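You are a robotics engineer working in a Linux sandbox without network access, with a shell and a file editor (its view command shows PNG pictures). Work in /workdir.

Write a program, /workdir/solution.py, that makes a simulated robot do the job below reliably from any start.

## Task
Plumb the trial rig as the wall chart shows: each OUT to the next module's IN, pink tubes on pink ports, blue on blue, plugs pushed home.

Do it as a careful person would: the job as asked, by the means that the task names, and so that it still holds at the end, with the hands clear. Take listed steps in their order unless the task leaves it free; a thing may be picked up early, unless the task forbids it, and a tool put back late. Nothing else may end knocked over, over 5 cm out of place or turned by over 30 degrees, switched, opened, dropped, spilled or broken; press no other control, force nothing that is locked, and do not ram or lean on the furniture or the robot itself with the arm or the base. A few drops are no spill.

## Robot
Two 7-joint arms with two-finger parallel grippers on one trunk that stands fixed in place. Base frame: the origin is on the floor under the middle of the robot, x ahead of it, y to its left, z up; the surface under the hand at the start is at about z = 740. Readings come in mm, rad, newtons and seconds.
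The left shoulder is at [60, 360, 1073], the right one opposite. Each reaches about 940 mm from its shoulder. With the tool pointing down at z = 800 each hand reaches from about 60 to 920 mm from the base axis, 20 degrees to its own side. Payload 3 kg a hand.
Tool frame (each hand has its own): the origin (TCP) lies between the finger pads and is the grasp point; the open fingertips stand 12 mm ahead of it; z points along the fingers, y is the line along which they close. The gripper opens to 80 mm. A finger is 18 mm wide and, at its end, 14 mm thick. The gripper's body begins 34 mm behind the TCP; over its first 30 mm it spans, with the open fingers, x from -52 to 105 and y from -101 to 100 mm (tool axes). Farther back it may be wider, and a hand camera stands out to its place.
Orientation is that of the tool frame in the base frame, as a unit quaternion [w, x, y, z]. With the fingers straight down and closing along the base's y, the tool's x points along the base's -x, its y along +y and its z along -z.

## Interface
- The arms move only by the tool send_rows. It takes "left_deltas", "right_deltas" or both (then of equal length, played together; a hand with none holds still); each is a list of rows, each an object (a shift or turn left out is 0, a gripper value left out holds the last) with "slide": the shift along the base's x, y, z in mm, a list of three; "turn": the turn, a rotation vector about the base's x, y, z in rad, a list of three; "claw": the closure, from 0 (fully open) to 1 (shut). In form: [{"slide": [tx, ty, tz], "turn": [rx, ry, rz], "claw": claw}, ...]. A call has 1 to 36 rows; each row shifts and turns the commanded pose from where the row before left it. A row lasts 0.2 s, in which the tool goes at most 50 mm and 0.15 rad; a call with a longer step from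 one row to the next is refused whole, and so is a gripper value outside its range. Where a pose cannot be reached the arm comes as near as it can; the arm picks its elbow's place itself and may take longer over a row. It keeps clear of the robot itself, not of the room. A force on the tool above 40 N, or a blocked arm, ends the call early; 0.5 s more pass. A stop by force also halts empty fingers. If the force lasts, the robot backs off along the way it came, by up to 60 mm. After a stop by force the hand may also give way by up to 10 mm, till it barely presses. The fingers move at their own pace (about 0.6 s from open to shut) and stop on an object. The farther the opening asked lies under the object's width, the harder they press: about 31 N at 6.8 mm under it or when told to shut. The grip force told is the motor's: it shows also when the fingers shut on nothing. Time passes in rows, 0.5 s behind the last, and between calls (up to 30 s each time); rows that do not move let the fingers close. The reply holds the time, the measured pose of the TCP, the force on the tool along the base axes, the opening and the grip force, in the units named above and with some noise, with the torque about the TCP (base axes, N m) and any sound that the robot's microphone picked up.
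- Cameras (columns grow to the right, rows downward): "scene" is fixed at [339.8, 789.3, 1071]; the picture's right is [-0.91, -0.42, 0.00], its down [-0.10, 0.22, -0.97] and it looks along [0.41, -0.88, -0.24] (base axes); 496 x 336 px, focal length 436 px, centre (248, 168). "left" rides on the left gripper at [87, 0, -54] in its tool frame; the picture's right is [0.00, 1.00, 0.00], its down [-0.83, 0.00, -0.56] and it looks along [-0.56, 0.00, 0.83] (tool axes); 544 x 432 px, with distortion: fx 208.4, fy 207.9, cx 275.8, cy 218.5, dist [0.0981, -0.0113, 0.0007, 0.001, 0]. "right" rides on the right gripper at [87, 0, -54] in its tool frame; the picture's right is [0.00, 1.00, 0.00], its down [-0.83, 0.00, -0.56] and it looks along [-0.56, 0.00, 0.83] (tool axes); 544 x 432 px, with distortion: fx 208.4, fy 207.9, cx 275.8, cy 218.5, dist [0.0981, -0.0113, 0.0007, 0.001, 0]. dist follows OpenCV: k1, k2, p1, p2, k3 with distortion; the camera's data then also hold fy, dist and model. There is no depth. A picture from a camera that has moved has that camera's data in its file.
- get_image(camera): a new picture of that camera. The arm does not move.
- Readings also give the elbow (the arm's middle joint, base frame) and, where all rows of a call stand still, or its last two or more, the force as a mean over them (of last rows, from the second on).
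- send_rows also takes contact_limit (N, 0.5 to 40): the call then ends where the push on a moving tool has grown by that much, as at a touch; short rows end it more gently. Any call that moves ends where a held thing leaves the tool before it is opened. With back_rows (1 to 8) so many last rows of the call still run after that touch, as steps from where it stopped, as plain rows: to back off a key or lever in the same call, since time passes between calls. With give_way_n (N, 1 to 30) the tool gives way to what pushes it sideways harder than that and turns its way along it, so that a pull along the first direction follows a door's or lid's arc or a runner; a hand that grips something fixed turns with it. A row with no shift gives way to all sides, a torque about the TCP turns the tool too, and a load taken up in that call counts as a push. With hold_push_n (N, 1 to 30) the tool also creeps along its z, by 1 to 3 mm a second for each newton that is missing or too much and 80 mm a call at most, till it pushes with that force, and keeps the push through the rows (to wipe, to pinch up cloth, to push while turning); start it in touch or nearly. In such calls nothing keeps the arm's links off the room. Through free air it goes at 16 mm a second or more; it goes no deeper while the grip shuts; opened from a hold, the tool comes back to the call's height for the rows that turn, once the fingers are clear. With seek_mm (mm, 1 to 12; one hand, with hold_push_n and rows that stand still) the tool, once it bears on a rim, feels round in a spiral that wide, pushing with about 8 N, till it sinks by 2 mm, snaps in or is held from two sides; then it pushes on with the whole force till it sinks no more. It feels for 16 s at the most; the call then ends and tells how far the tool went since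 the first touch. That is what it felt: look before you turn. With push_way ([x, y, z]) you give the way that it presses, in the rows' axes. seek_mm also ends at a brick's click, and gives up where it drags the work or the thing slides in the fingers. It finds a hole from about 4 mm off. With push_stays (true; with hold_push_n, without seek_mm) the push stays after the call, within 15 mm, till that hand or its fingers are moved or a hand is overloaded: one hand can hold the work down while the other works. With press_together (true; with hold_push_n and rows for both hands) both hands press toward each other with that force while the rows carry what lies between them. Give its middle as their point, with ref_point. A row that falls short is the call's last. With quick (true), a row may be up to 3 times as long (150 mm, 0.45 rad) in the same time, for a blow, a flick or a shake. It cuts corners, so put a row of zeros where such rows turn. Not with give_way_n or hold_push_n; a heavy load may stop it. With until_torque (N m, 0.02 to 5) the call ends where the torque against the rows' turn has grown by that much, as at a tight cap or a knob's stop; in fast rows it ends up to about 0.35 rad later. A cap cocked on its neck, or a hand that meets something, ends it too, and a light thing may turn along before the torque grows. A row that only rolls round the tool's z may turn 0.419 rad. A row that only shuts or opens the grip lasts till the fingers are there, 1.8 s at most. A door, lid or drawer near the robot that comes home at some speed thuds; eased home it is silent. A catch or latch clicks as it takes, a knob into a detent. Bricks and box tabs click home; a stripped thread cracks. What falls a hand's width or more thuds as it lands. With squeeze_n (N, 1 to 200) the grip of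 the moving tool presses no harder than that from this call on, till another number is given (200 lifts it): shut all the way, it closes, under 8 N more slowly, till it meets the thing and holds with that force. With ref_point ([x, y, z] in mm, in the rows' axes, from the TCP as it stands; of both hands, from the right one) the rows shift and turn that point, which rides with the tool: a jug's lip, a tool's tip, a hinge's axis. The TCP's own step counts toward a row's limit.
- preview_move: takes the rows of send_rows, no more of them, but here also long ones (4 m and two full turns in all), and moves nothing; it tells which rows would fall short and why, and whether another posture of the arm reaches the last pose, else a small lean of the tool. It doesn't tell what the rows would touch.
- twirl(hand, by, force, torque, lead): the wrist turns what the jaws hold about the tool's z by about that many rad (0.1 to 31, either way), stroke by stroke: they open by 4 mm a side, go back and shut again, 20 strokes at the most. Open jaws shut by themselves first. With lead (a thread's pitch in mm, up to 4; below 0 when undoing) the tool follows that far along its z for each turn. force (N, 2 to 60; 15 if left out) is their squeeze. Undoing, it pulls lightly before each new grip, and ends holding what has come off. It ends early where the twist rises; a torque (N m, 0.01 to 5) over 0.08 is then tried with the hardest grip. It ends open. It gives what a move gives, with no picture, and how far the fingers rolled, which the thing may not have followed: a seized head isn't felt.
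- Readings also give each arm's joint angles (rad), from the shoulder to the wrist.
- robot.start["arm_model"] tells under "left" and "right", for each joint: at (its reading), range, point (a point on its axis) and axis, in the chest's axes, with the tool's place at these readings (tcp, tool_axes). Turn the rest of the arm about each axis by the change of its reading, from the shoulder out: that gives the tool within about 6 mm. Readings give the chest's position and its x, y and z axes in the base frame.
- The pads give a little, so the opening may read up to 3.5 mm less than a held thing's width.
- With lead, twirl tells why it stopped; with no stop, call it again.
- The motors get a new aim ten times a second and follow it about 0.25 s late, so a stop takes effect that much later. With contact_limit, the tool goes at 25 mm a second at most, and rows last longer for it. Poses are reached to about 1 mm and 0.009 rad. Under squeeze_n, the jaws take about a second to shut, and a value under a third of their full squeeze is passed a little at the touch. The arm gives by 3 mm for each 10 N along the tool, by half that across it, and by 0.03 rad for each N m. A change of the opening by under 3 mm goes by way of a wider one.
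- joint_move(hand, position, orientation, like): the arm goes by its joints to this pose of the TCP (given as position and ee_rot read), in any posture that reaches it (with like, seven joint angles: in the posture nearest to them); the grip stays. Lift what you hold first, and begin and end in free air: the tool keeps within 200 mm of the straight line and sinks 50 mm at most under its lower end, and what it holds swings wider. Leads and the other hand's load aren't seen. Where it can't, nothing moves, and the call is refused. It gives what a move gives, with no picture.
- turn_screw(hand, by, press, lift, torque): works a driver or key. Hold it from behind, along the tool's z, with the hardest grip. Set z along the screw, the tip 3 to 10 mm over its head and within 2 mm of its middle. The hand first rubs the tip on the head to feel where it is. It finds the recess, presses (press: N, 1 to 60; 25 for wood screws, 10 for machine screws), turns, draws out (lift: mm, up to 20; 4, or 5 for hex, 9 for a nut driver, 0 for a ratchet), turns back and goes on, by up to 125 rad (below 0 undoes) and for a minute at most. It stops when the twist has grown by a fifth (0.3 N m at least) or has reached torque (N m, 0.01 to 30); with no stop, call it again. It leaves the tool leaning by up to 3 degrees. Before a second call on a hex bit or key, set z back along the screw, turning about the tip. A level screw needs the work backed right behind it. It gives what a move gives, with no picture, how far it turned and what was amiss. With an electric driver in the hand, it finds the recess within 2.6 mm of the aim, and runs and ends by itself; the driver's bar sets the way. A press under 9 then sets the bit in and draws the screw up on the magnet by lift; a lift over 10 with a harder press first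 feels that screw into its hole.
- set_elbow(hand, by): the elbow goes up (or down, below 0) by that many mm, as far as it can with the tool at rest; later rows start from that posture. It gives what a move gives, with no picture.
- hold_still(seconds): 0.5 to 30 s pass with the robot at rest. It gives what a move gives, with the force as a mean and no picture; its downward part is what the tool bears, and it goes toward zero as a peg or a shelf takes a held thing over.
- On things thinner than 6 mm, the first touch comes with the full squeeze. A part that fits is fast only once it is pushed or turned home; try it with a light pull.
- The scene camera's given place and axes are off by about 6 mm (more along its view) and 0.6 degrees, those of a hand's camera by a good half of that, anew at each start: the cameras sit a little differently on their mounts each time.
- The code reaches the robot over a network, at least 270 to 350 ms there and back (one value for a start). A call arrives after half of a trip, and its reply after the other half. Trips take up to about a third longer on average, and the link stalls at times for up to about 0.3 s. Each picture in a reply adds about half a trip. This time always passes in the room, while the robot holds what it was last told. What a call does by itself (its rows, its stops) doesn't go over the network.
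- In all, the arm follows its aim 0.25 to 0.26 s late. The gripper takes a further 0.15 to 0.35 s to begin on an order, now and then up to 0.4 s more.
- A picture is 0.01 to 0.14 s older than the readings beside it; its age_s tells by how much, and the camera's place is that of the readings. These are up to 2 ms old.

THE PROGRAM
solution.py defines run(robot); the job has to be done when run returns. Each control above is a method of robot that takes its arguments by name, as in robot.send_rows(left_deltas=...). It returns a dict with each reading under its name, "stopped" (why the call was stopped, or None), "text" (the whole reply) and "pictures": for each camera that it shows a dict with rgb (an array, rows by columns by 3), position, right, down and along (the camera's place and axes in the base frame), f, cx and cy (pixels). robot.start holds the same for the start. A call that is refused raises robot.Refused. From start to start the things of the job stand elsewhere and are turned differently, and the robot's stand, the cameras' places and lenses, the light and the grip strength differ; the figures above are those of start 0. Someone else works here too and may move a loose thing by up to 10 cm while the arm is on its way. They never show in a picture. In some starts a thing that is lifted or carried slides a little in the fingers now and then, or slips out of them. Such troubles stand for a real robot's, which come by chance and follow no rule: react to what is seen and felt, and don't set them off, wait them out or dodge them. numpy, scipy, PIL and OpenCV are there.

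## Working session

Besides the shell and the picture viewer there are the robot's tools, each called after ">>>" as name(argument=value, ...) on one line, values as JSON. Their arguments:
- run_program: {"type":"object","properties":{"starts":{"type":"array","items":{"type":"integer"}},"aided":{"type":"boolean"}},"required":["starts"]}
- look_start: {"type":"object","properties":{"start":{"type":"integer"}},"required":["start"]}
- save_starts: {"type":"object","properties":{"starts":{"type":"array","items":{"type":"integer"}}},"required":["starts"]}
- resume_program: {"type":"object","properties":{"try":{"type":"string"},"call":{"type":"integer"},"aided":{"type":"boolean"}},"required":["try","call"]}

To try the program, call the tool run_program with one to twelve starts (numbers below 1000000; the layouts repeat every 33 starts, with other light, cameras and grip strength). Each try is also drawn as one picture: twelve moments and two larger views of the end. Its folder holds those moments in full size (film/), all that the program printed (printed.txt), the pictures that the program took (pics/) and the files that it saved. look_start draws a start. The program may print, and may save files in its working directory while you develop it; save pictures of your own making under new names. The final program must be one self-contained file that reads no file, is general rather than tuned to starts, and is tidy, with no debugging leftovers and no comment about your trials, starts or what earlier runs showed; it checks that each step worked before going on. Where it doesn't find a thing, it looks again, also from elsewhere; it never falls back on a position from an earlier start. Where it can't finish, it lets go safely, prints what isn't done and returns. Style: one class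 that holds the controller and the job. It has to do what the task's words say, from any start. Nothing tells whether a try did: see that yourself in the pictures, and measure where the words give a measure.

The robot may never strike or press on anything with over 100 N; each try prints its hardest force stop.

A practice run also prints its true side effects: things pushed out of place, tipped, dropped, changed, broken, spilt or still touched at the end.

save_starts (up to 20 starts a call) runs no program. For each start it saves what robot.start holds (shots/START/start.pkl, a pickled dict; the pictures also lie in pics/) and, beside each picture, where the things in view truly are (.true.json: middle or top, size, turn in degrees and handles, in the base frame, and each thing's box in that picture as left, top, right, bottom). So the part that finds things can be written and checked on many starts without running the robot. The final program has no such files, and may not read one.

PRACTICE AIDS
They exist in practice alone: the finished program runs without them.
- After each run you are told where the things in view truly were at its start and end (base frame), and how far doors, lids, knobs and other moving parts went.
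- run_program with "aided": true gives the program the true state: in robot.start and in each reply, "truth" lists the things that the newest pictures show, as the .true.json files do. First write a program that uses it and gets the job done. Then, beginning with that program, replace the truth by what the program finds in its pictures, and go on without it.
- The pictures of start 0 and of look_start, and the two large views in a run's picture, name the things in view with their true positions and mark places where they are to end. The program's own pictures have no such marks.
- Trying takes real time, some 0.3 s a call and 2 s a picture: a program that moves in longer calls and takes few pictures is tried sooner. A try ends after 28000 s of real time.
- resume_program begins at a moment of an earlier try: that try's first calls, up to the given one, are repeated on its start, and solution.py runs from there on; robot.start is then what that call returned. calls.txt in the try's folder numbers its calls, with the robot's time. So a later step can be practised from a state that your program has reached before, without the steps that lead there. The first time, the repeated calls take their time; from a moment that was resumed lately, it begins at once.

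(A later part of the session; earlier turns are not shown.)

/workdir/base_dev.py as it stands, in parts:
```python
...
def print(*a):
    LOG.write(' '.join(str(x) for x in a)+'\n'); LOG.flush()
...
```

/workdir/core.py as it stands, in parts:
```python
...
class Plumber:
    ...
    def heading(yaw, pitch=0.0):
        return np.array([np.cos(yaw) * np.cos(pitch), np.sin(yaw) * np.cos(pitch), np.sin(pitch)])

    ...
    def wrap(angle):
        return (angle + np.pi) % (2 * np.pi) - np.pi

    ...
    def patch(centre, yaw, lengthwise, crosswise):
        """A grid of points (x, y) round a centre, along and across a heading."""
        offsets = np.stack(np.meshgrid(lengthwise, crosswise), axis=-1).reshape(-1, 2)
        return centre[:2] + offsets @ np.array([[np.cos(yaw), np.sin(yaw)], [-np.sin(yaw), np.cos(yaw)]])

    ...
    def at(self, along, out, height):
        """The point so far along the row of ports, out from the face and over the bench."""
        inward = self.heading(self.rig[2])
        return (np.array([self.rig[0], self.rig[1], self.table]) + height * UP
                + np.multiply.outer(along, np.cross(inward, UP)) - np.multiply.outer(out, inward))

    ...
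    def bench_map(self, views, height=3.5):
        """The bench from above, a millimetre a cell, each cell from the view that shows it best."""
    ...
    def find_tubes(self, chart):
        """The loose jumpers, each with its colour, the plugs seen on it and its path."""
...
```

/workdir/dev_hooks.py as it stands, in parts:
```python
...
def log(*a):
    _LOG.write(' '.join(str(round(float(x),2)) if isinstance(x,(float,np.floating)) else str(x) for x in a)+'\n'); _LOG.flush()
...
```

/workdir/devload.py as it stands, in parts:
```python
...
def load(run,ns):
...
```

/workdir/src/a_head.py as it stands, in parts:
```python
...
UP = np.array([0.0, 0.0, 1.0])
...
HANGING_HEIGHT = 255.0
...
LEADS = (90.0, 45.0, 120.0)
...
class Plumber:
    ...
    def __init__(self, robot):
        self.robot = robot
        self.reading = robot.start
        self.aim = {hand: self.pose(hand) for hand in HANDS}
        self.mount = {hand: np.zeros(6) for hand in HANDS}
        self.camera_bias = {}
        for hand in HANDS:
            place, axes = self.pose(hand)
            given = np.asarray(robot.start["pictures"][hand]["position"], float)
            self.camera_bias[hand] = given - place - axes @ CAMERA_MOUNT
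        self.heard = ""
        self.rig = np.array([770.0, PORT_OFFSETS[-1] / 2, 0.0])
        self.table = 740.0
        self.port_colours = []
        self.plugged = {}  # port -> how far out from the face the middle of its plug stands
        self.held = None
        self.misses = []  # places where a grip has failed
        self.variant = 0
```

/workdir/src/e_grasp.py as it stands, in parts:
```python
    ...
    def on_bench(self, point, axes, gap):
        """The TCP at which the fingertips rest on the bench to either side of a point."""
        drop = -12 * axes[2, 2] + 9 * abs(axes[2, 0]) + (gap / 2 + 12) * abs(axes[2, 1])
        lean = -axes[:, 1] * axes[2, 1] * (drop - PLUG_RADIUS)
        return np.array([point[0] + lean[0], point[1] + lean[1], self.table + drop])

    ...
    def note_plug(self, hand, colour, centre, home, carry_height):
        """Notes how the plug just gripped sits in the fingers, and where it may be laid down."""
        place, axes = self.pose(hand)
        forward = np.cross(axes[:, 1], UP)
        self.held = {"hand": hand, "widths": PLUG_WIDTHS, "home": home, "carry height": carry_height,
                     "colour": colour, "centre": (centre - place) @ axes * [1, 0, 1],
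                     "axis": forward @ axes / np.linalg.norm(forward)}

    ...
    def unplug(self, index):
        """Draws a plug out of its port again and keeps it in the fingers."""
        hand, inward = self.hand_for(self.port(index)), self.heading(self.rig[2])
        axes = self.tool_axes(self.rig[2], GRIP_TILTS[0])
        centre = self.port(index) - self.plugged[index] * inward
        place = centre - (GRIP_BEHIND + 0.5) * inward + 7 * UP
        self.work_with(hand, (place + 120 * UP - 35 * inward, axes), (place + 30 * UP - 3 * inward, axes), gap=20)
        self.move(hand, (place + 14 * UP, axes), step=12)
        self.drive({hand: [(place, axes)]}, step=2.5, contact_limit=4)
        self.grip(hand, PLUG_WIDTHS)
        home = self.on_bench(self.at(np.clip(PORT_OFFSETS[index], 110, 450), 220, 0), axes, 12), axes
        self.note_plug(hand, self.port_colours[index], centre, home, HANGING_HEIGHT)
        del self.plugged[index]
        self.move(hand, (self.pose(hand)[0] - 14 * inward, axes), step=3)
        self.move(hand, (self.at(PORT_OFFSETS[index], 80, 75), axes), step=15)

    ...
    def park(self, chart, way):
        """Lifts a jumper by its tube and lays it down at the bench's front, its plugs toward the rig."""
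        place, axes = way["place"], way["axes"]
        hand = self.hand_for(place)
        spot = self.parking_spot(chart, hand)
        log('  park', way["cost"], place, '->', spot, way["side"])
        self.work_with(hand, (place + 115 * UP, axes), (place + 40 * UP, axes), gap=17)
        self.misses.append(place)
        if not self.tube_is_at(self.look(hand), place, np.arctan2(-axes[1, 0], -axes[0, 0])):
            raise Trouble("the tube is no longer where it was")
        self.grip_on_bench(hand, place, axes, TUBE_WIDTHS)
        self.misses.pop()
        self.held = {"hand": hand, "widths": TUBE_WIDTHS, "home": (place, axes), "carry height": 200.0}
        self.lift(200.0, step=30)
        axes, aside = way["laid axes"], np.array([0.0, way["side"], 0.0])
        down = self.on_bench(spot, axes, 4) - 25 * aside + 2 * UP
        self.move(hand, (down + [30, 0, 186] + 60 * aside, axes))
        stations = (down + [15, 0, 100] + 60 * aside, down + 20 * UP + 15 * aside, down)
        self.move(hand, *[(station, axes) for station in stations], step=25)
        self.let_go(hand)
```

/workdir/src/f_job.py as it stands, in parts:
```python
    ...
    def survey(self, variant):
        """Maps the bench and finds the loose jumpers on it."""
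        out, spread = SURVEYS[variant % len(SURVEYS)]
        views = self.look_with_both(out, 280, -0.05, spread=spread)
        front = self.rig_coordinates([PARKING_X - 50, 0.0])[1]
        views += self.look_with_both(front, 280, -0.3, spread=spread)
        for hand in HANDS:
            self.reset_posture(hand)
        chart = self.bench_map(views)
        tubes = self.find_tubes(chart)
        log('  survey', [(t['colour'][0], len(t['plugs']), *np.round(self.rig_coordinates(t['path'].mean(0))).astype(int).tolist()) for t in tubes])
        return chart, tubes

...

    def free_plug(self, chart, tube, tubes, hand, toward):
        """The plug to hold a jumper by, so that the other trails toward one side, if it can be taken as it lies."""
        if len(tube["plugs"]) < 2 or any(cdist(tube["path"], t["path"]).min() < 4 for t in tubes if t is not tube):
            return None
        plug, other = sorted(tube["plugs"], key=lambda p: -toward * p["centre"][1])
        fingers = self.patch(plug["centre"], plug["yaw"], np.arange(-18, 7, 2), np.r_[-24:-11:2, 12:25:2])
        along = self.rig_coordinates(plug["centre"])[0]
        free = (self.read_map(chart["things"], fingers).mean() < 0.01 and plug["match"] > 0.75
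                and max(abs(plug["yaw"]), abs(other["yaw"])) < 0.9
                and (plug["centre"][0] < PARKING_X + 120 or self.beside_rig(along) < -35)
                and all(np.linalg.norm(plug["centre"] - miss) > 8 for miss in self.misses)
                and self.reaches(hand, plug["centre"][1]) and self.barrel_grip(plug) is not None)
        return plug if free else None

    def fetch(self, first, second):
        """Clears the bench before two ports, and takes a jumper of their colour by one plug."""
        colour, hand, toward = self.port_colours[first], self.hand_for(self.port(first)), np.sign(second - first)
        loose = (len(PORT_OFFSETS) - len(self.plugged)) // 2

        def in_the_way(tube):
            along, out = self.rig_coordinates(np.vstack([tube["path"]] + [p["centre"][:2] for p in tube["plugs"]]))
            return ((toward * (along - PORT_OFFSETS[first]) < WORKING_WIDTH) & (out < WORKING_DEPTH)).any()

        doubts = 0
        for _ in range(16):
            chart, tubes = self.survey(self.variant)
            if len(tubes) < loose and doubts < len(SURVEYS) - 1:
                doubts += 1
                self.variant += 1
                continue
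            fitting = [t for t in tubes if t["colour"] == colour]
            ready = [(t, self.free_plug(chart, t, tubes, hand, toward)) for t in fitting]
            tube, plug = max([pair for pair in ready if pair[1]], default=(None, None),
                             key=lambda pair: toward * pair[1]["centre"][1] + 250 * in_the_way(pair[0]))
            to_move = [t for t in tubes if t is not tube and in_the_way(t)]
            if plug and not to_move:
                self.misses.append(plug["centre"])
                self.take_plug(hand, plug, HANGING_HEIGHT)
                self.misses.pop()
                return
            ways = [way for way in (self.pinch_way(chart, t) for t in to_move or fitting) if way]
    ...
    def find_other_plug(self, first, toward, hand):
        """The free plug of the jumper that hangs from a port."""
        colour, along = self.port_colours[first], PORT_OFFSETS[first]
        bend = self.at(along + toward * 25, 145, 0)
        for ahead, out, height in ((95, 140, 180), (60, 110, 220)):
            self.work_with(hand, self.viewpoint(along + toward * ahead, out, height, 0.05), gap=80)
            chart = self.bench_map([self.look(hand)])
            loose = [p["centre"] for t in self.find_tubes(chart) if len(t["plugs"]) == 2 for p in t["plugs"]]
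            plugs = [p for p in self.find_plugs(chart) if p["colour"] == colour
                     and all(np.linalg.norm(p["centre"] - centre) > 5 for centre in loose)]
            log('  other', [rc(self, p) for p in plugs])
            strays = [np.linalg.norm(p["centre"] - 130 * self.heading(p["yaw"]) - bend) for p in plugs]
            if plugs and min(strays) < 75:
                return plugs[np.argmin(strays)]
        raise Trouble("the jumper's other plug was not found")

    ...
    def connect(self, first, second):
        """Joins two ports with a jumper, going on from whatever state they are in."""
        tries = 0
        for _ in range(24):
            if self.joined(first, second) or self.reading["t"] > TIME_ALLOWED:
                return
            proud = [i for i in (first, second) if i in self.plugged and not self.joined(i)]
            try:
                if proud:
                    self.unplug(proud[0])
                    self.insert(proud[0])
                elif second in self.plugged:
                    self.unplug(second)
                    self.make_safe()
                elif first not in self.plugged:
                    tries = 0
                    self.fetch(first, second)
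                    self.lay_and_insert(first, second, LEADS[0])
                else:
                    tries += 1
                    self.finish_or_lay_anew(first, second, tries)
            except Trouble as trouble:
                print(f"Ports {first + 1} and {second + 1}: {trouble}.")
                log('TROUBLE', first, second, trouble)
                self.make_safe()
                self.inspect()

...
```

```bash
cd /workdir; for s in 29 62 30 14; do echo == $s; grep -E 'EXP|TROUBLE|bent|crowd|wav|park|held' runs/021_start$s/log.txt | cut -c1-170 | sed 's/np.float64//g' | awk '/held/{if(h++>0)next} /wav/{if(w++>0)next}1'; done
```

```text
== 29
  wav [(3.3), (3.9), (3.5), (7.2), (3.6), (3.5), (3.5), (3.5)]
  park 0.05 [ 653.2 -351.4  753. ] -> [400.   0.] 1.0
  park 0.1 [632.9 -99.1 753. ] -> [400.  90.] 1.0
  park 0.14 [658.6 -16.9 753. ] -> [400. 210.] 1.0
  park 0.5 [ 560.5 -184.5  753. ] -> [ 400. -230.] 1.0
  park 0.87 [ 674.6 -168.7  753. ] -> [ 400. -110.] -1.0
  bent ['(pink a281 o339 h6 yaw-64 p-0 m0.89)', '(pink a303 o378 h6 yaw-73 p-0 m0.88)']
  crowd [np.float32(0.0009796096), np.float32(0.0)]
   held [-5.3  0.   9.4] -> [-5.3  0.   8.6] pitch -0.02 3.05 0.95 []
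  #146 t324 r [750.6, -120.3, 793.8] F[-0.6, -0.8, -1.9] g11.0 the right tool went since the first touch: [6.1, 0.0, 0.2] heard: snap stopped in row 6 (right hand): it sa
EXP 11 60 [('(pink a129 o111 h6 yaw-28 p-0 m0.91)', True), ('(pink a249 o51 h6 yaw26 p-0 m0.90)', True)]
  #164 t363 r [750.7, -120.5, 793.0] F[-1.1, 0.1, -0.1] g10.8 the right tool went since the first touch: [6.0, 0.1, 0.2] heard: snap stopped in row 6 (right hand): it san
EXP 11 90 [('(pink a128 o111 h6 yaw-28 p-0 m0.91)', True), ('(pink a252 o43 h6 yaw21 p-0 m0.91)', True)]
  #182 t402 r [751.4, -120.6, 794.2] F[-1.0, -0.6, -0.4] g10.6 the right tool went since the first touch: [8.7, 1.7, 1.1] heard: snap stopped in row 6 (right hand): it sa
EXP 11 130 [('(pink a128 o110 h6 yaw-29 p-0 m0.91)', True), ('(pink a254 o27 h6 yaw8 p-0 m0.91)', True)]
  #200 t440 r [750.7, -120.3, 793.9] F[0.4, 0.7, 0.3] g10.8 the right tool went since the first touch: [5.7, 0.0, 0.3] heard: snap stopped in row 6 (right hand): it sank 
EXP 5 60 [('(pink a129 o110 h6 yaw-31 p0 m0.94)', True), ('(pink a247 o81 h6 yaw46 p0 m0.94)', True)]
  #218 t477 r [751.2, -120.3, 792.8] F[-1.1, -0.7, -0.7] g11.2 the right tool went since the first touch: [6.5, 0.2, 0.6] heard: snap stopped in row 6 (right hand): it sa
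EXP 5 90 [('(pink a129 o110 h6 yaw-30 p-0 m0.94)', True), ('(pink a246 o81 h6 yaw45 p0 m0.94)', True)]
  #236 t515 r [749.9, -120.4, 793.9] F[-2.3, 0.7, 0.5] g10.7 the right tool went since the first touch: [6.3, 0.2, 0.1] heard: snap stopped in row 6 (right hand): it sank
EXP 5 130 [('(pink a129 o110 h6 yaw-30 p-0 m0.94)', True), ('(pink a246 o80 h6 yaw46 p0 m0.94)', True)]
  #254 t553 r [750.9, -120.4, 791.9] F[-0.9, -0.4, -0.3] g10.9 the right tool went since the first touch: [6.0, 0.1, 0.1] heard: snap stopped in row 6 (right hand): it sa
EXP 11 25 [('(pink a128 o110 h6 yaw-28 p-0 m0.91)', True), ('(pink a245 o63 h6 yaw34 p-0 m0.91)', True)]
  #272 t589 r [751.0, -120.1, 794.1] F[-0.9, 0.0, 0.1] g10.5 the right tool went since the first touch: [6.5, -0.1, 0.6] heard: snap stopped in row 6 (right hand): it san
EXP 5 25 [('(pink a129 o110 h6 yaw-31 p0 m0.94)', True), ('(pink a244 o80 h6 yaw45 p0 m0.93)', True)]
== 62
  wav [(3.9), (3.5), (3.4), (7.2), (3.9), (3.7), (3.5)]
  park 0.06 [ 649.4 -352.7  752.3] -> [400.   0.] 1.0
  park 0.08 [620.7 -59.1 752.3] -> [400. 100.] -1.0
  park 0.15 [658.9 -16.5 752.3] -> [400. 200.] 1.0
  park 0.82 [ 558.8 -184.5  752.3] -> [ 400. -230.] 1.0
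  park 0.85 [ 676.  -167.9  752.3] -> [ 400. -100.] -1.0
  bent ['(pink a292 o377 h6 yaw-68 p-0 m0.87)', '(pink a266 o336 h6 yaw-54 p-0 m0.91)']
  crowd [np.float32(0.0036347185), np.float32(0.0)]
   held [-4.4  0.   8.7] -> [-4.3  0.   7.5] pitch 0.16 1.64 0.95 []
  #146 t326 r [752.3, -120.6, 793.0] F[-2.2, 0.5, 0.6] g11.2 the right tool went since the first touch: [6.3, 0.0, 0.0] heard: snap stopped in row 6 (right hand): it sank
EXP 11 60 [('(pink a345 o14 h6 yaw-28 p-0 m0.91)', False), ('(pink a128 o110 h6 yaw-28 p-0 m0.93)', True)]
  #164 t366 r [752.0, -120.6, 793.0] F[-0.4, 0.1, 0.5] g11.1 the right tool went since the first touch: [6.0, 0.0, 0.2] heard: snap stopped in row 6 (right hand): it sank
EXP 11 90 [('(pink a344 o14 h6 yaw-25 p-0 m0.92)', False), ('(pink a128 o111 h6 yaw-28 p-0 m0.93)', True)]
  #182 t405 r [752.5, -120.6, 792.2] F[-0.1, 0.0, -0.7] g11.0 the right tool went since the first touch: [6.2, 0.0, 0.6] heard: snap stopped in row 6 (right hand): it san
EXP 11 130 [('(pink a358 o13 h6 yaw-39 p0 m0.93)', False), ('(pink a128 o111 h6 yaw-29 p-0 m0.93)', True)]
  #200 t443 r [752.0, -120.8, 793.1] F[-1.9, -0.3, 0.9] g11.3 the right tool went since the first touch: [6.0, 0.1, 0.1] heard: snap stopped in row 6 (right hand): it san
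EXP 5 60 [('(pink a128 o110 h6 yaw-30 p-0 m0.93)', True), ('(pink a366 o11 h6 yaw-43 p-0 m0.87)', False)]
  #218 t482 r [751.6, -120.5, 793.0] F[0.0, -0.3, 0.1] g11.1 the right tool went since the first touch: [6.5, 0.1, 0.3] heard: snap stopped in row 6 (right hand): it sank
EXP 5 90 [('(pink a128 o110 h6 yaw-31 p0 m0.94)', True), ('(pink a362 o11 h6 yaw-41 p-0 m0.90)', False)]
  #236 t522 r [751.3, -120.8, 793.3] F[-0.8, 0.8, -1.4] g11.2 the right tool went since the first touch: [6.3, 0.0, 0.2] heard: snap stopped in row 6 (right hand): it san
EXP 5 130 [('(pink a128 o110 h6 yaw-30 p0 m0.94)', True), ('(pink a342 o15 h6 yaw-23 p-0 m0.91)', False)]
  #254 t560 r [752.3, -120.9, 792.8] F[-0.4, 1.0, -0.7] g11.0 the right tool went since the first touch: [6.6, 0.1, 0.1] heard: snap stopped in row 6 (right hand): it san
EXP 11 25 [('(pink a362 o11 h6 yaw-42 p-0 m0.93)', False), ('(pink a128 o110 h6 yaw-29 p-0 m0.92)', True)]
  #272 t598 r [751.9, -120.7, 792.2] F[0.3, -0.4, -2.2] g11.4 the right tool went since the first touch: [6.2, -0.1, -0.1] heard: snap stopped in row 6 (right hand): it s
EXP 5 25 [('(pink a128 o110 h6 yaw-31 p-0 m0.94)', True), ('(pink a344 o14 h6 yaw-24 p-0 m0.90)', False)]
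== 30
  wav [(3.2), (3.3), (3.7), (3.6), (3.6), (3.9), (5.6), (3.5)]
  park 0.05 [518.2 189.9 752.8] -> [400.   0.] -1.0
  park 0.05 [605.4 -90.5 752.8] -> [400. 100.] 1.0
  park 0.06 [597.9 187.7 752.8] -> [400. -90.] -1.0
  park 0.07 [576.6  92.  752.8] -> [400. 180.] -1.0
  park 0.26 [573.4  11.4 752.8] -> [400. 280.] 1.0
  bent ['(pink a477 o285 h6 yaw-16 p0 m0.92)', '(pink a442 o275 h6 yaw-21 p0 m0.92)']
  crowd [np.float32(0.0), np.float32(0.0)]
   held [-4.  -0.   8.2] -> [-3.7  0.   7.7] pitch 0.2 1.47 0.96 []
  #146 t304 r [738.5, 30.1, 792.9] F[-0.5, 1.5, 0.3] g11.2 the right tool went since the first touch: [6.4, -0.8, -0.2] heard: snap stopped in row 6 (right hand): it sank
EXP 11 60 [('(pink a243 o32 h6 yaw16 p-0 m0.91)', True)]
  #165 t348 l [736.2, 30.1, 792.7] F[-0.6, 0.2, -0.2] g11.0 the left tool went since the first touch: [6.3, -0.8, 0.0] heard: snap stopped in row 6 (left hand): it sank a
EXP 11 90 [('(pink a255 o21 h6 yaw5 p0 m0.91)', False)]
  #183 t386 l [737.5, 30.1, 793.1] F[-1.4, 0.3, -0.1] g11.1 the left tool went since the first touch: [6.4, -0.9, 0.0] heard: snap stopped in row 6 (left hand): it sank a
EXP 11 130 [('(pink a287 o16 h6 yaw-19 p-0 m0.69)', False)]
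  #201 t423 l [737.8, 29.9, 793.5] F[0.3, 0.4, -1.6] g11.0 the left tool went since the first touch: [6.1, -1.0, 0.1] heard: snap stopped in row 6 (left hand): it sank an
EXP 5 60 [('(pink a215 o89 h6 yaw54 p0 m0.90)', True)]
  #219 t460 l [737.2, 30.0, 792.9] F[-0.5, 0.2, 0.4] g11.4 the left tool went since the first touch: [5.6, -0.6, 0.1] heard: snap stopped in row 6 (left hand): it sank an
EXP 5 90 [('(pink a211 o87 h6 yaw55 p0 m0.90)', True)]
  #237 t498 l [736.9, 30.1, 792.9] F[-1.7, -0.4, 0.5] g10.9 the left tool went since the first touch: [5.8, -0.7, 0.0] heard: snap stopped in row 6 (left hand): it sank a
EXP 5 130 [('(pink a212 o85 h6 yaw54 p0 m0.91)', True)]
  #255 t534 l [738.1, 29.8, 794.3] F[-0.7, 0.1, -1.4] g10.7 the left tool went since the first touch: [5.9, -0.7, 0.3] heard: snap stopped in row 6 (left hand): it sank a
EXP 11 25 [('(pink a228 o56 h6 yaw34 p-0 m0.90)', True)]
  #273 t571 l [737.0, 29.9, 793.7] F[-0.9, 0.6, -0.8] g10.9 the left tool went since the first touch: [5.5, -0.7, 0.1] heard: snap stopped in row 6 (left hand): it sank a
EXP 5 25 [('(pink a218 o82 h6 yaw50 p0 m0.91)', True)]
== 14
  wav [(4.0), (4.9), (3.7), (3.5), (3.7), (3.6), (3.9), (3.7)]
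  park 0.02 [ 630.4 -122.7  752.6] -> [400.   0.] -1.0
  park 0.17 [640.7  45.1 752.6] -> [400. -90.] -1.0
  park 0.18 [ 639.6 -200.   752.6] -> [400.  90.] -1.0
  park 0.27 [663.9  24.  752.6] -> [400. 200.] -1.0
  park 0.59 [566.4   4.1 752.6] -> [400. 300.] -1.0
  bent ['(pink a43 o303 h6 yaw12 p0 m0.90)', '(pink a86 o299 h6 yaw5 p-0 m0.88)']
  crowd [np.float32(0.0), np.float32(0.0)]
   held [-3.8  0.   8.2] -> [-3.4  0.   8.1] pitch -0.01 2.98 0.96 []
  #147 t322 r [777.1, -102.3, 793.4] F[-1.9, 0.2, 0.4] g10.7 the right tool went since the first touch: [6.3, 0.6, 0.0] heard: snap stops so far: 1, the hardest at 40 N s
EXP 11 60 [('(pink a396 o88 h6 yaw-64 p-0 m0.94)', True)]
  #165 t359 r [777.0, -102.0, 793.5] F[-1.5, -0.8, 0.5] g11.4 the right tool went since the first touch: [5.8, 0.6, 0.1] heard: snap stops so far: 1, the hardest at 40 N 
EXP 11 90 [('(pink a394 o84 h6 yaw-61 p-0 m0.93)', True)]
  #183 t398 r [775.9, -102.3, 793.0] F[-1.3, 0.2, 0.3] g10.9 the right tool went since the first touch: [6.0, 0.7, 0.2] heard: snap stops so far: 1, the hardest at 40 N s
EXP 11 130 [('(pink a392 o81 h6 yaw-59 p-0 m0.93)', True)]
  #201 t435 r [775.9, -102.6, 793.4] F[-0.7, -0.7, 0.0] g10.9 the right tool went since the first touch: [6.1, 0.6, 0.3] heard: snap stops so far: 1, the hardest at 40 N 
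EXP 5 60 [('(pink a364 o39 h6 yaw-28 p-0 m0.88)', True)]
  #219 t473 r [775.1, -102.3, 793.9] F[-1.2, 0.0, 0.3] g11.0 the right tool went since the first touch: [6.5, 0.6, 0.2] heard: snap stops so far: 1, the hardest at 40 N s
EXP 5 90 [('(pink a354 o30 h6 yaw-17 p-0 m0.90)', True)]
  #237 t511 r [774.7, -102.6, 793.2] F[-1.4, 0.7, 1.1] g10.6 the right tool went since the first touch: [6.5, 0.7, 0.2] heard: snap stops so far: 1, the hardest at 40 N s
EXP 5 130 []
  #255 t548 r [775.3, -102.6, 794.4] F[-1.3, -0.7, 0.1] g10.6 the right tool went since the first touch: [6.6, 0.6, 0.6] heard: snap stops so far: 1, the hardest at 40 N 
EXP 11 25 [('(pink a395 o83 h6 yaw-60 p-0 m0.93)', True)]
  #273 t584 r [775.9, -102.1, 792.2] F[0.0, 0.2, -0.5] g11.1 the right tool went since the first touch: [6.4, 0.7, 0.6] heard: snap stops so far: 1, the hardest at 40 N s
EXP 5 25 [('(pink a384 o63 h6 yaw-46 p-0 m0.90)', True)]
```

```bash
cd /workdir && python3 - <<'EOF'
def sub(path,a,b):
    s=open(path).read(); assert s.count(a)==1,(path,a,s.count(a)); open(path,'w').write(s.replace(a,b))
def cut(path,start,end,new=''):
    s=open(path).read(); i=s.index(start); j=s.index(end,i); open(path,'w').write(s[:i]+new+s[j:])
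f='src/f_job.py'; e='src/e_grasp.py'; a='src/a_head.py'
cut(f,'    def free_plug(','        fingers = self.patch(plug','''    def curl(self, tube):
        """Whether a jumper's plugs are bent to the left of its loop (1), to the right (-1) or hardly at all (0)."""
        if len(tube["plugs"]) < 2:
            return 0
        path = tube["path"]
        x, y = path[0] + path[-1] - 2 * path[len(path) // 2]
        bend = np.mean([self.wrap(plug["yaw"] - np.arctan2(y, x)) for plug in tube["plugs"]])
        return np.sign(bend) * (abs(bend) > 0.25)

    def free_plug(self, chart, tube, tubes, hand, toward):
        """The plug to hold a jumper by, so that the other trails toward one side, if it can be taken as it lies."""
        if len(tube["plugs"]) < 2 or any(cdist(tube["path"], t["path"]).min() < 4 for t in tubes if t is not tube):
            return None
        leftward = np.cross(UP, sum(self.heading(p["yaw"]) for p in tube["plugs"]))
        plug, other = sorted(tube["plugs"], key=lambda p: -toward * p["centre"] @ leftward)
''')
sub(f,'''max(abs(plug["yaw"]), abs(other["yaw"])) < 0.9''','''max(abs(plug["yaw"]), abs(other["yaw"])) < 1.5''')
sub(f,'''    def fetch(self, first, second):
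        """Clears the bench before two ports, and takes a jumper of their colour by one plug."""''','''    def fetch(self, first, second, plain):
        """Clears the bench before two ports, and takes a jumper of their colour by one plug.

        A bent jumper lands well only when held by the plug inside its bend, so it is used where that is
        the plug to hold, unless a plain one is asked for.
        """''')
sub(f,'''        doubts = 0
''','''        def merit(tube):
            return -abs(self.curl(tube)) if plain else toward * self.curl(tube)

        doubts = 0
''')
sub(f,'''            fitting = [t for t in tubes if t["colour"] == colour]
''','''            fitting = [t for t in tubes if t["colour"] == colour]
            fitting = [t for t in fitting if merit(t) == max(map(merit, fitting))]
''')
sub(f,'''                self.misses.pop()
                return
''','''                self.misses.pop()
                self.vacancy = self.held["home"]
                return
''')
sub(f,'min(strays) < 75','min(strays) < 110')
sub(f,'''                    tries = 0
                    self.fetch(first, second)
''','''                    self.fetch(first, second, plain=tries >= 3 * len(LEADS))
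                    tries = 0
''')
sub(f,'''(t['colour'][0], len(t['plugs']),''','''(t['colour'][0], len(t['plugs']), int(self.curl(t)),''')
cut(e,'        home = self.on_bench(self.at(np.clip','        del self.plugged','''        self.note_plug(hand, self.port_colours[index], centre, self.vacancy, HANGING_HEIGHT)
''')
sub(a,'''        self.misses = []''','''        self.vacancy = None  # the hand's pose where it took the last jumper from the bench
        self.misses = []''')
EOF
python3 build.py && cat > t10.py <<'EOF'
import numpy as np,glob,cv2,sv,pickle,re
from multiprocessing import Pool
import devload
def one(d):
    ns=[];S=[]
    for l in open(d+'/log.txt'):
        if ' img ' in l: ns.append(int(l.split()[0][1:]))
        if l.startswith('  survey'): S.append(ns[-4:])
    devload.glob.glob=lambda p:[d]; out=[]
    for k in (0,min(8,len(S)-2)):
        p,V=devload.load(d,S[k]); T=p.find_tubes(p.bench_map(V)); r=[]
        for t in T:
            path=t['path']; x,y=path[0]+path[-1]-2*path[len(path)//2]
            if len(t['plugs'])==2: r.append(t['colour'][0]+'%d'%(100*np.mean([p.wrap(q['yaw']-np.arctan2(y,x)) for q in t['plugs']])))
        out.append(' '.join(r))
    return d[5:],out
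if __name__=='__main__':
    D=[d for d in sorted(glob.glob('runs/021_start*'))]+['runs/015_start8','runs/020_start25','runs/020_start27','runs/020_start21','runs/020_start22','runs/020_start32']
    for r in Pool(4).map(one,D): print(r)
EOF
python3 t10.py; python3 sv.py 021_start62 0,6 | cut -c1-300
```

```text
('021_start14', ['p-18 p-10 b-5 p1 b-2 b-6 p-2 b-4', 'p0 b-3 b3 p-5 p-19 b0 p-3 b-5'])
('021_start29', ['b-1 p4 b-1 p-122 b-14 b1 p-2 p0', 'b0 b3 p4 b-11 p-108 b5 p1'])
('021_start30', ['b3 b2 p3 b0 p-3 b4 p-39 p0', 'b-2 p3 p-40 b3 b-6 b0 p0 p-4'])
('021_start62', ['b-1 p0 b0 p-120 b-13 p-2 b0', 'b4 b3 p-102 p-1 b1 b-14 p-2 p-3'])
('015_start8', ['b28 b-2 p0 b-1 p4 p1 p4 b-2', 'p-5 p3 b32'])
('020_start25', ['b0 p0 p0 p0 b-13 b1 b32 p-3', 'b4 p0 p-4 b-12'])
('020_start27', ['p-2 b0 p1 b-1 p12 b-1 b-20 p-3', 'p0 b6 b-14 p-2 p11'])
('020_start21', ['b4 b-2 p-13 p-1 b0 p-18 p2 b-2', 'b-1 p-7 p-15 b-2'])
('020_start22', ['p3 p2 b2 b-6 b4 p-4 p-4 b0', 'p-7 b3 p-1 b0'])
('020_start32', ['b3 p-2 p1 b-5 b0 p1 b3 p1', 'b2 p-1 p-3 b-4 p0'])
0 [17, 18, 20, 21] [('p', [693.0, -207.0], np.float64(0.93)), ('p', [656.0, 46.0], np.float64(0.91)), ('p', [675.0, 80.0], np.float64(0.91)), ('p', [692.0, -46.0], np.float64(0.93)), ('p', [700.0, -84.0], np.float64(0.94)), ('p', [602.0, 207.0], np.float64(0.9)), ('p', [626.0, 238.0], np.float64(0.9
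6 [125, 126, 128, 129] [('p', [656.0, 46.0], np.float64(0.92)), ('p', [675.0, 79.0], np.float64(0.91)), ('p', [474.0, 81.0], np.float64(0.9)), ('p', [471.0, 125.0], np.float64(0.89)), ('p', [391.0, -121.0], np.float64(0.87)), ('p', [626.0, 237.0], np.float64(0.91)), ('p', [602.0, 206.0], np.float64(
```

View /workdir/view/a.png

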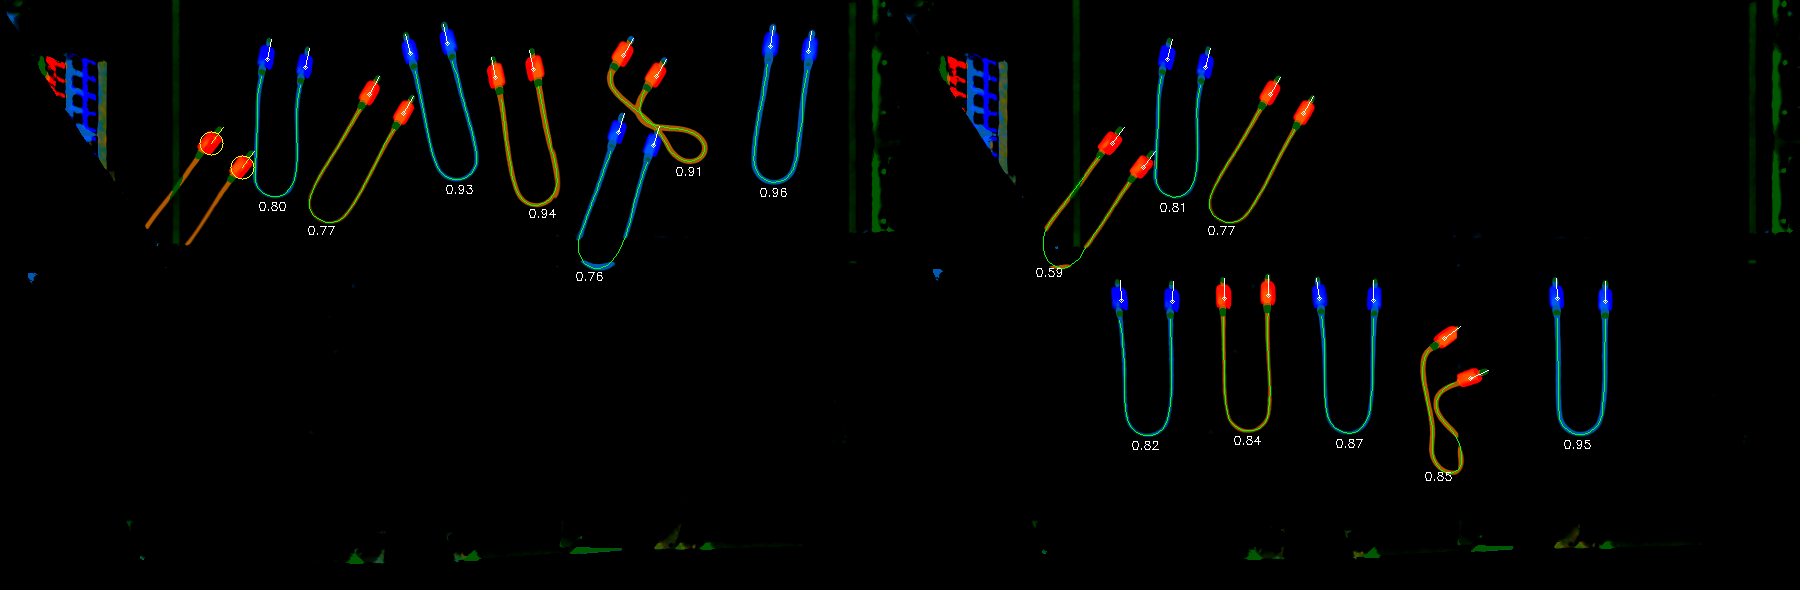

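```bash
cd /workdir && ls && wc -l src/*.py
```

```text
base_dev.py
build.py
common.py
core.py
dbg.py
dev_hooks.py
dev_run.py
dev_state.py
devload.py
exp1.py
exp2.py
exp3.py
exp4.py
exp5.py
exp6.py
exp7.py
exp8.py
last.sh
log.txt
mkstate.py
mont.py
pics
rigs.pkl
runs
shots
solution.py
src
src_v1
src_v2
src_v3
st1.py
st2.py
st3.py
start0
summ.sh
sv.py
t1.py
t10.py
t2.py
t3.py
t4.py
t5.py
t6.py
t7.py
t8.py
t9.py
tail.py
tools_view.py
view
vm.py
   91 src/a_head.py
   33 src/b_geo.py
   97 src/b_move.py
  173 src/c_vision.py
  197 src/d_plugs.py
  200 src/e_grasp.py
  256 src/f_job.py
 1047 total
```

```bash
cd /workdir && cat src/a_head.py src/b_geo.py src/b_move.py
```

```text
"""Plumbs the trial rig: each OUT to the next module's IN, colour on colour."""

from contextlib import suppress
from itertools import product

import cv2
import numpy as np
from scipy import ndimage
from scipy.optimize import least_squares
from scipy.spatial.distance import cdist
from scipy.spatial.transform import Rotation

HANDS = ("left", "right")
COLOURS = ("pink", "blue")
UP = np.array([0.0, 0.0, 1.0])

# The rig (mm): its ports stand in one row on the upright front face.
PORT_OFFSETS = np.cumsum([0] + [35, 43, 35, 35] * 3 + [35, 43, 35]).astype(float)
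PORT_HEIGHT = 45.3
PORT_RADIUS = 12.0
RIG_HEIGHT = 89.0
RIG_FITTINGS = (35.0, 180.0)
RIG_OVERHANG = 22.0

# A jumper (mm): outlines are (place along the plug from the barrel's middle, radius).
BARREL = ((10.0, 6.3), (-10.0, 6.3))
NECK = ((-10.0, 3.5), (-18.0, 2.5), (-26.0, 2.0))
PLUG_RADIUS = 6.2
PLUG_TIP = 18.5
PLUG_TAIL = 18.0
PLUG_HOME = 9.6
PLUG_PROUD = 11.5
PLUG_WIDTHS = (10.0, 12.5)
TUBE_WIDTHS = (1.2, 5.0)
TUBE_LENGTH = 255.0
RING = np.linspace(0, 2 * np.pi, 16, endpoint=False)

# The stretch of bench that is mapped (mm, base frame).
MAP_CORNER = np.array([180.0, -520.0])
MAP_SIZE = (710, 1040)

# The hand (mm, tool axes).
CAMERA_MOUNT = np.array([86.56, 0.0, -54.39])
FINGERTIPS_IN_CAMERA = np.array([0.0, 26.8, 98.5])
HAND_BOXES = (((-9, 9), (-28, 28), (-34, 12)), ((-18, 18), (-101, 101), (-100, -34)),
              ((-52, -18), (-21, 21), (-82, -40)), ((18, 105), (-25, 25), (-90, -47)),
              ((-50, 50), (-50, 50), (-220, -100)))
HAND_POINTS = np.vstack([np.stack(np.meshgrid(*(np.linspace(*span, 9) for span in box)), -1).reshape(-1, 3)
                         for box in HAND_BOXES])

# Ways of working (mm, rad, s).
GRIP_BEHIND = 6.5
GRIP_TILTS = (0.23, 0.35, 0.45)
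HANGING_HEIGHT = 255.0
CARRY_HEIGHT = 53.0
WORKING_WIDTH = 165.0
WORKING_DEPTH = 190.0
LEADS = (90.0, 45.0, 120.0)
PARKING_X = 400.0
CROSS_REACH = 220.0
SURVEYS = ((185, 165), (150, 260), (220, 215))
TIME_ALLOWED = 6000.0


class Trouble(Exception):
    """A step did not work out."""


class Plumber:
    """The controller and the job."""

    def __init__(self, robot):
        self.robot = robot
        self.reading = robot.start
        self.aim = {hand: self.pose(hand) for hand in HANDS}
        self.mount = {hand: np.zeros(6) for hand in HANDS}
        self.camera_bias = {}
        for hand in HANDS:
            place, axes = self.pose(hand)
            given = np.asarray(robot.start["pictures"][hand]["position"], float)
            self.camera_bias[hand] = given - place - axes @ CAMERA_MOUNT
        self.heard = ""
        self.rig = np.array([770.0, PORT_OFFSETS[-1] / 2, 0.0])
        self.table = 740.0
        self.port_colours = []
        self.plugged = {}  # port -> how far out from the face the middle of its plug stands
        self.held = None
        self.vacancy = None  # the hand's pose where it took the last jumper from the bench
        self.misses = []  # places where a grip has failed
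        self.variant = 0

    # ------------------------------------------------------------------ geometry

    @staticmethod
    def heading(yaw, pitch=0.0):
        return np.array([np.cos(yaw) * np.cos(pitch), np.sin(yaw) * np.cos(pitch), np.sin(pitch)])

    @staticmethod
    def wrap(angle):
        return (angle + np.pi) % (2 * np.pi) - np.pi

    @staticmethod
    def tool_axes(yaw, tilt, roll=0.0):
        """Fingers down and leaning forward by tilt, with the camera behind them."""
        return Rotation.from_euler("ZXY", [yaw, roll, -tilt]).as_matrix() @ np.diag([-1.0, 1.0, -1.0])

    @staticmethod
    def patch(centre, yaw, lengthwise, crosswise):
        """A grid of points (x, y) round a centre, along and across a heading."""
        offsets = np.stack(np.meshgrid(lengthwise, crosswise), axis=-1).reshape(-1, 2)
        return centre[:2] + offsets @ np.array([[np.cos(yaw), np.sin(yaw)], [-np.sin(yaw), np.cos(yaw)]])

    @staticmethod
    def hand_for(point):
        return "left" if point[1] > 0 else "right"

    @staticmethod
    def reaches(hand, y):
        return (y if hand == "left" else -y) > -CROSS_REACH

    def pose(self, hand):
        w, x, y, z = self.reading[hand + "_ee_rot"]
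        return np.array(self.reading[hand + "_position"], float), Rotation.from_quat([x, y, z, w]).as_matrix()

    # ------------------------------------------------------------------ moving

    def rows_to(self, hand, route, step, turn):
        """Rows that take the hand's aim through the route's (place, axes), easing in and out."""
        rows = []
        for place, axes in route:
            shift = place - self.aim[hand][0]
            spin = Rotation.from_matrix(axes @ self.aim[hand][1].T).as_rotvec()
            need = max(np.linalg.norm(shift) / step, np.linalg.norm(spin) / turn, 1e-3)
            shares = np.ones(int(np.ceil(need)))
            if len(shares) > 2:
                shares = np.concatenate([[0.4], shares, [0.6, 0.25]])
            rows += [{"slide": (shift * s).tolist(), "turn": (spin * s).tolist()} for s in shares / shares.sum()]
            self.aim[hand] = (np.array(place, float), axes)
        return rows

    def send(self, **call):
        self.reading = self.robot.send_rows(**call)
        self.heard += "".join(t for t in self.reading["text"].splitlines() if t.startswith("heard"))

    def drive(self, routes, gap=None, step=45.0, turn=0.14, **options):
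        """Moves the hands along their routes; tells why the robot stopped early, if it did."""
        rows = {hand: self.rows_to(hand, route, step, turn) for hand, route in routes.items()}
        length = max(len(r) for r in rows.values())
        for hand in rows:
            rows[hand] += [{} for _ in range(length - len(rows[hand]))]
            if gap is not None:
                rows[hand][0]["claw"] = 1 - gap / 80
        for first in range(0, length, 36):
            batch = {hand + "_deltas": r[first:first + 36] for hand, r in rows.items()}
            self.send(**batch, **options)
            if self.reading["stopped"]:
                break
        stopped = self.reading["stopped"]
        if not stopped and "out of reach" in self.reading["text"]:
            stopped = "out of reach"
        for hand in routes:
            self.track(hand, 1.0 if stopped else 0.6)
        return stopped

    def track(self, hand, share):
        """Draws the hand's aim toward its measured pose, so that the next move makes up the error."""
        (place, axes), (true_place, true_axes) = self.aim[hand], self.pose(hand)
        spin = Rotation.from_rotvec(share * Rotation.from_matrix(true_axes @ axes.T).as_rotvec())
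        self.aim[hand] = place + share * (true_place - place), spin.as_matrix() @ axes

    def reset_posture(self, hand):
        """Brings the arm back to its first posture, from which it drifts over many moves."""
        place, axes = self.aim[hand]
        orientation = np.roll(Rotation.from_matrix(axes).as_quat(), 1)
        with suppress(self.robot.Refused):
            self.reading = self.robot.joint_move(hand=hand, position=place.tolist(), orientation=orientation.tolist(),
                                                 like=list(self.robot.start[hand + "_joint angles"]))
            self.track(hand, 1.0 if self.reading["stopped"] else 0.6)

    def move(self, hand, *route, **options):
        """A move through free air, which has to arrive."""
        stopped = self.drive({hand: route}, **options)
        if self.held and self.gap(self.held["hand"]) < 0.7 * self.held["widths"][0]:
            raise Trouble("the jumper slipped in the fingers")
        if stopped and np.linalg.norm(self.pose(hand)[0] - route[-1][0]) > 3:
            raise Trouble(f"the {hand} hand did not arrive ({stopped})")

    def set_gap(self, hand, gap):
        """Opens or shuts the fingers, and tells how far apart they end."""
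        self.send(**{hand + "_deltas": [{"claw": 1 - gap / 80}, {}]})
        return self.gap(hand)

    def grip(self, hand, widths):
        """Shuts the fingers on a thing whose width has to lie within these."""
        gap = self.set_gap(hand, 0)
        if self.reading["stopped"]:
            self.track(hand, 1.0)
            gap = self.set_gap(hand, 0)
        log('   gap', gap)
        if not widths[0] < gap < widths[1]:
            self.set_gap(hand, 20)
            raise Trouble("the fingers did not get a proper hold")

    def gap(self, hand):
        return self.reading[hand + "_finger_gap"]

    def look(self, hand):
        return self.make_view(hand, self.robot.get_image(camera=hand)["pictures"][hand])

    def viewpoint(self, along, out, height, tilt, yaw=0.0):
        """The hand's pose that puts its camera at this place before the rig."""
        axes = self.tool_axes(self.rig[2] + yaw, tilt)
        return self.at(along, out, height) - axes @ CAMERA_MOUNT, axes

    def look_with_both(self, out, height, tilt, yaw=0.0, spread=160.0):
        """One view from each hand, from either side of the rig's middle."""
        middle = PORT_OFFSETS[-1] / 2
        self.drive({hand: [self.viewpoint(middle + side * spread, out, height, tilt, side * yaw)]
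                    for hand, side in zip(HANDS, (-1, 1))}, gap=80)
        return [self.look(hand) for hand in HANDS]
```

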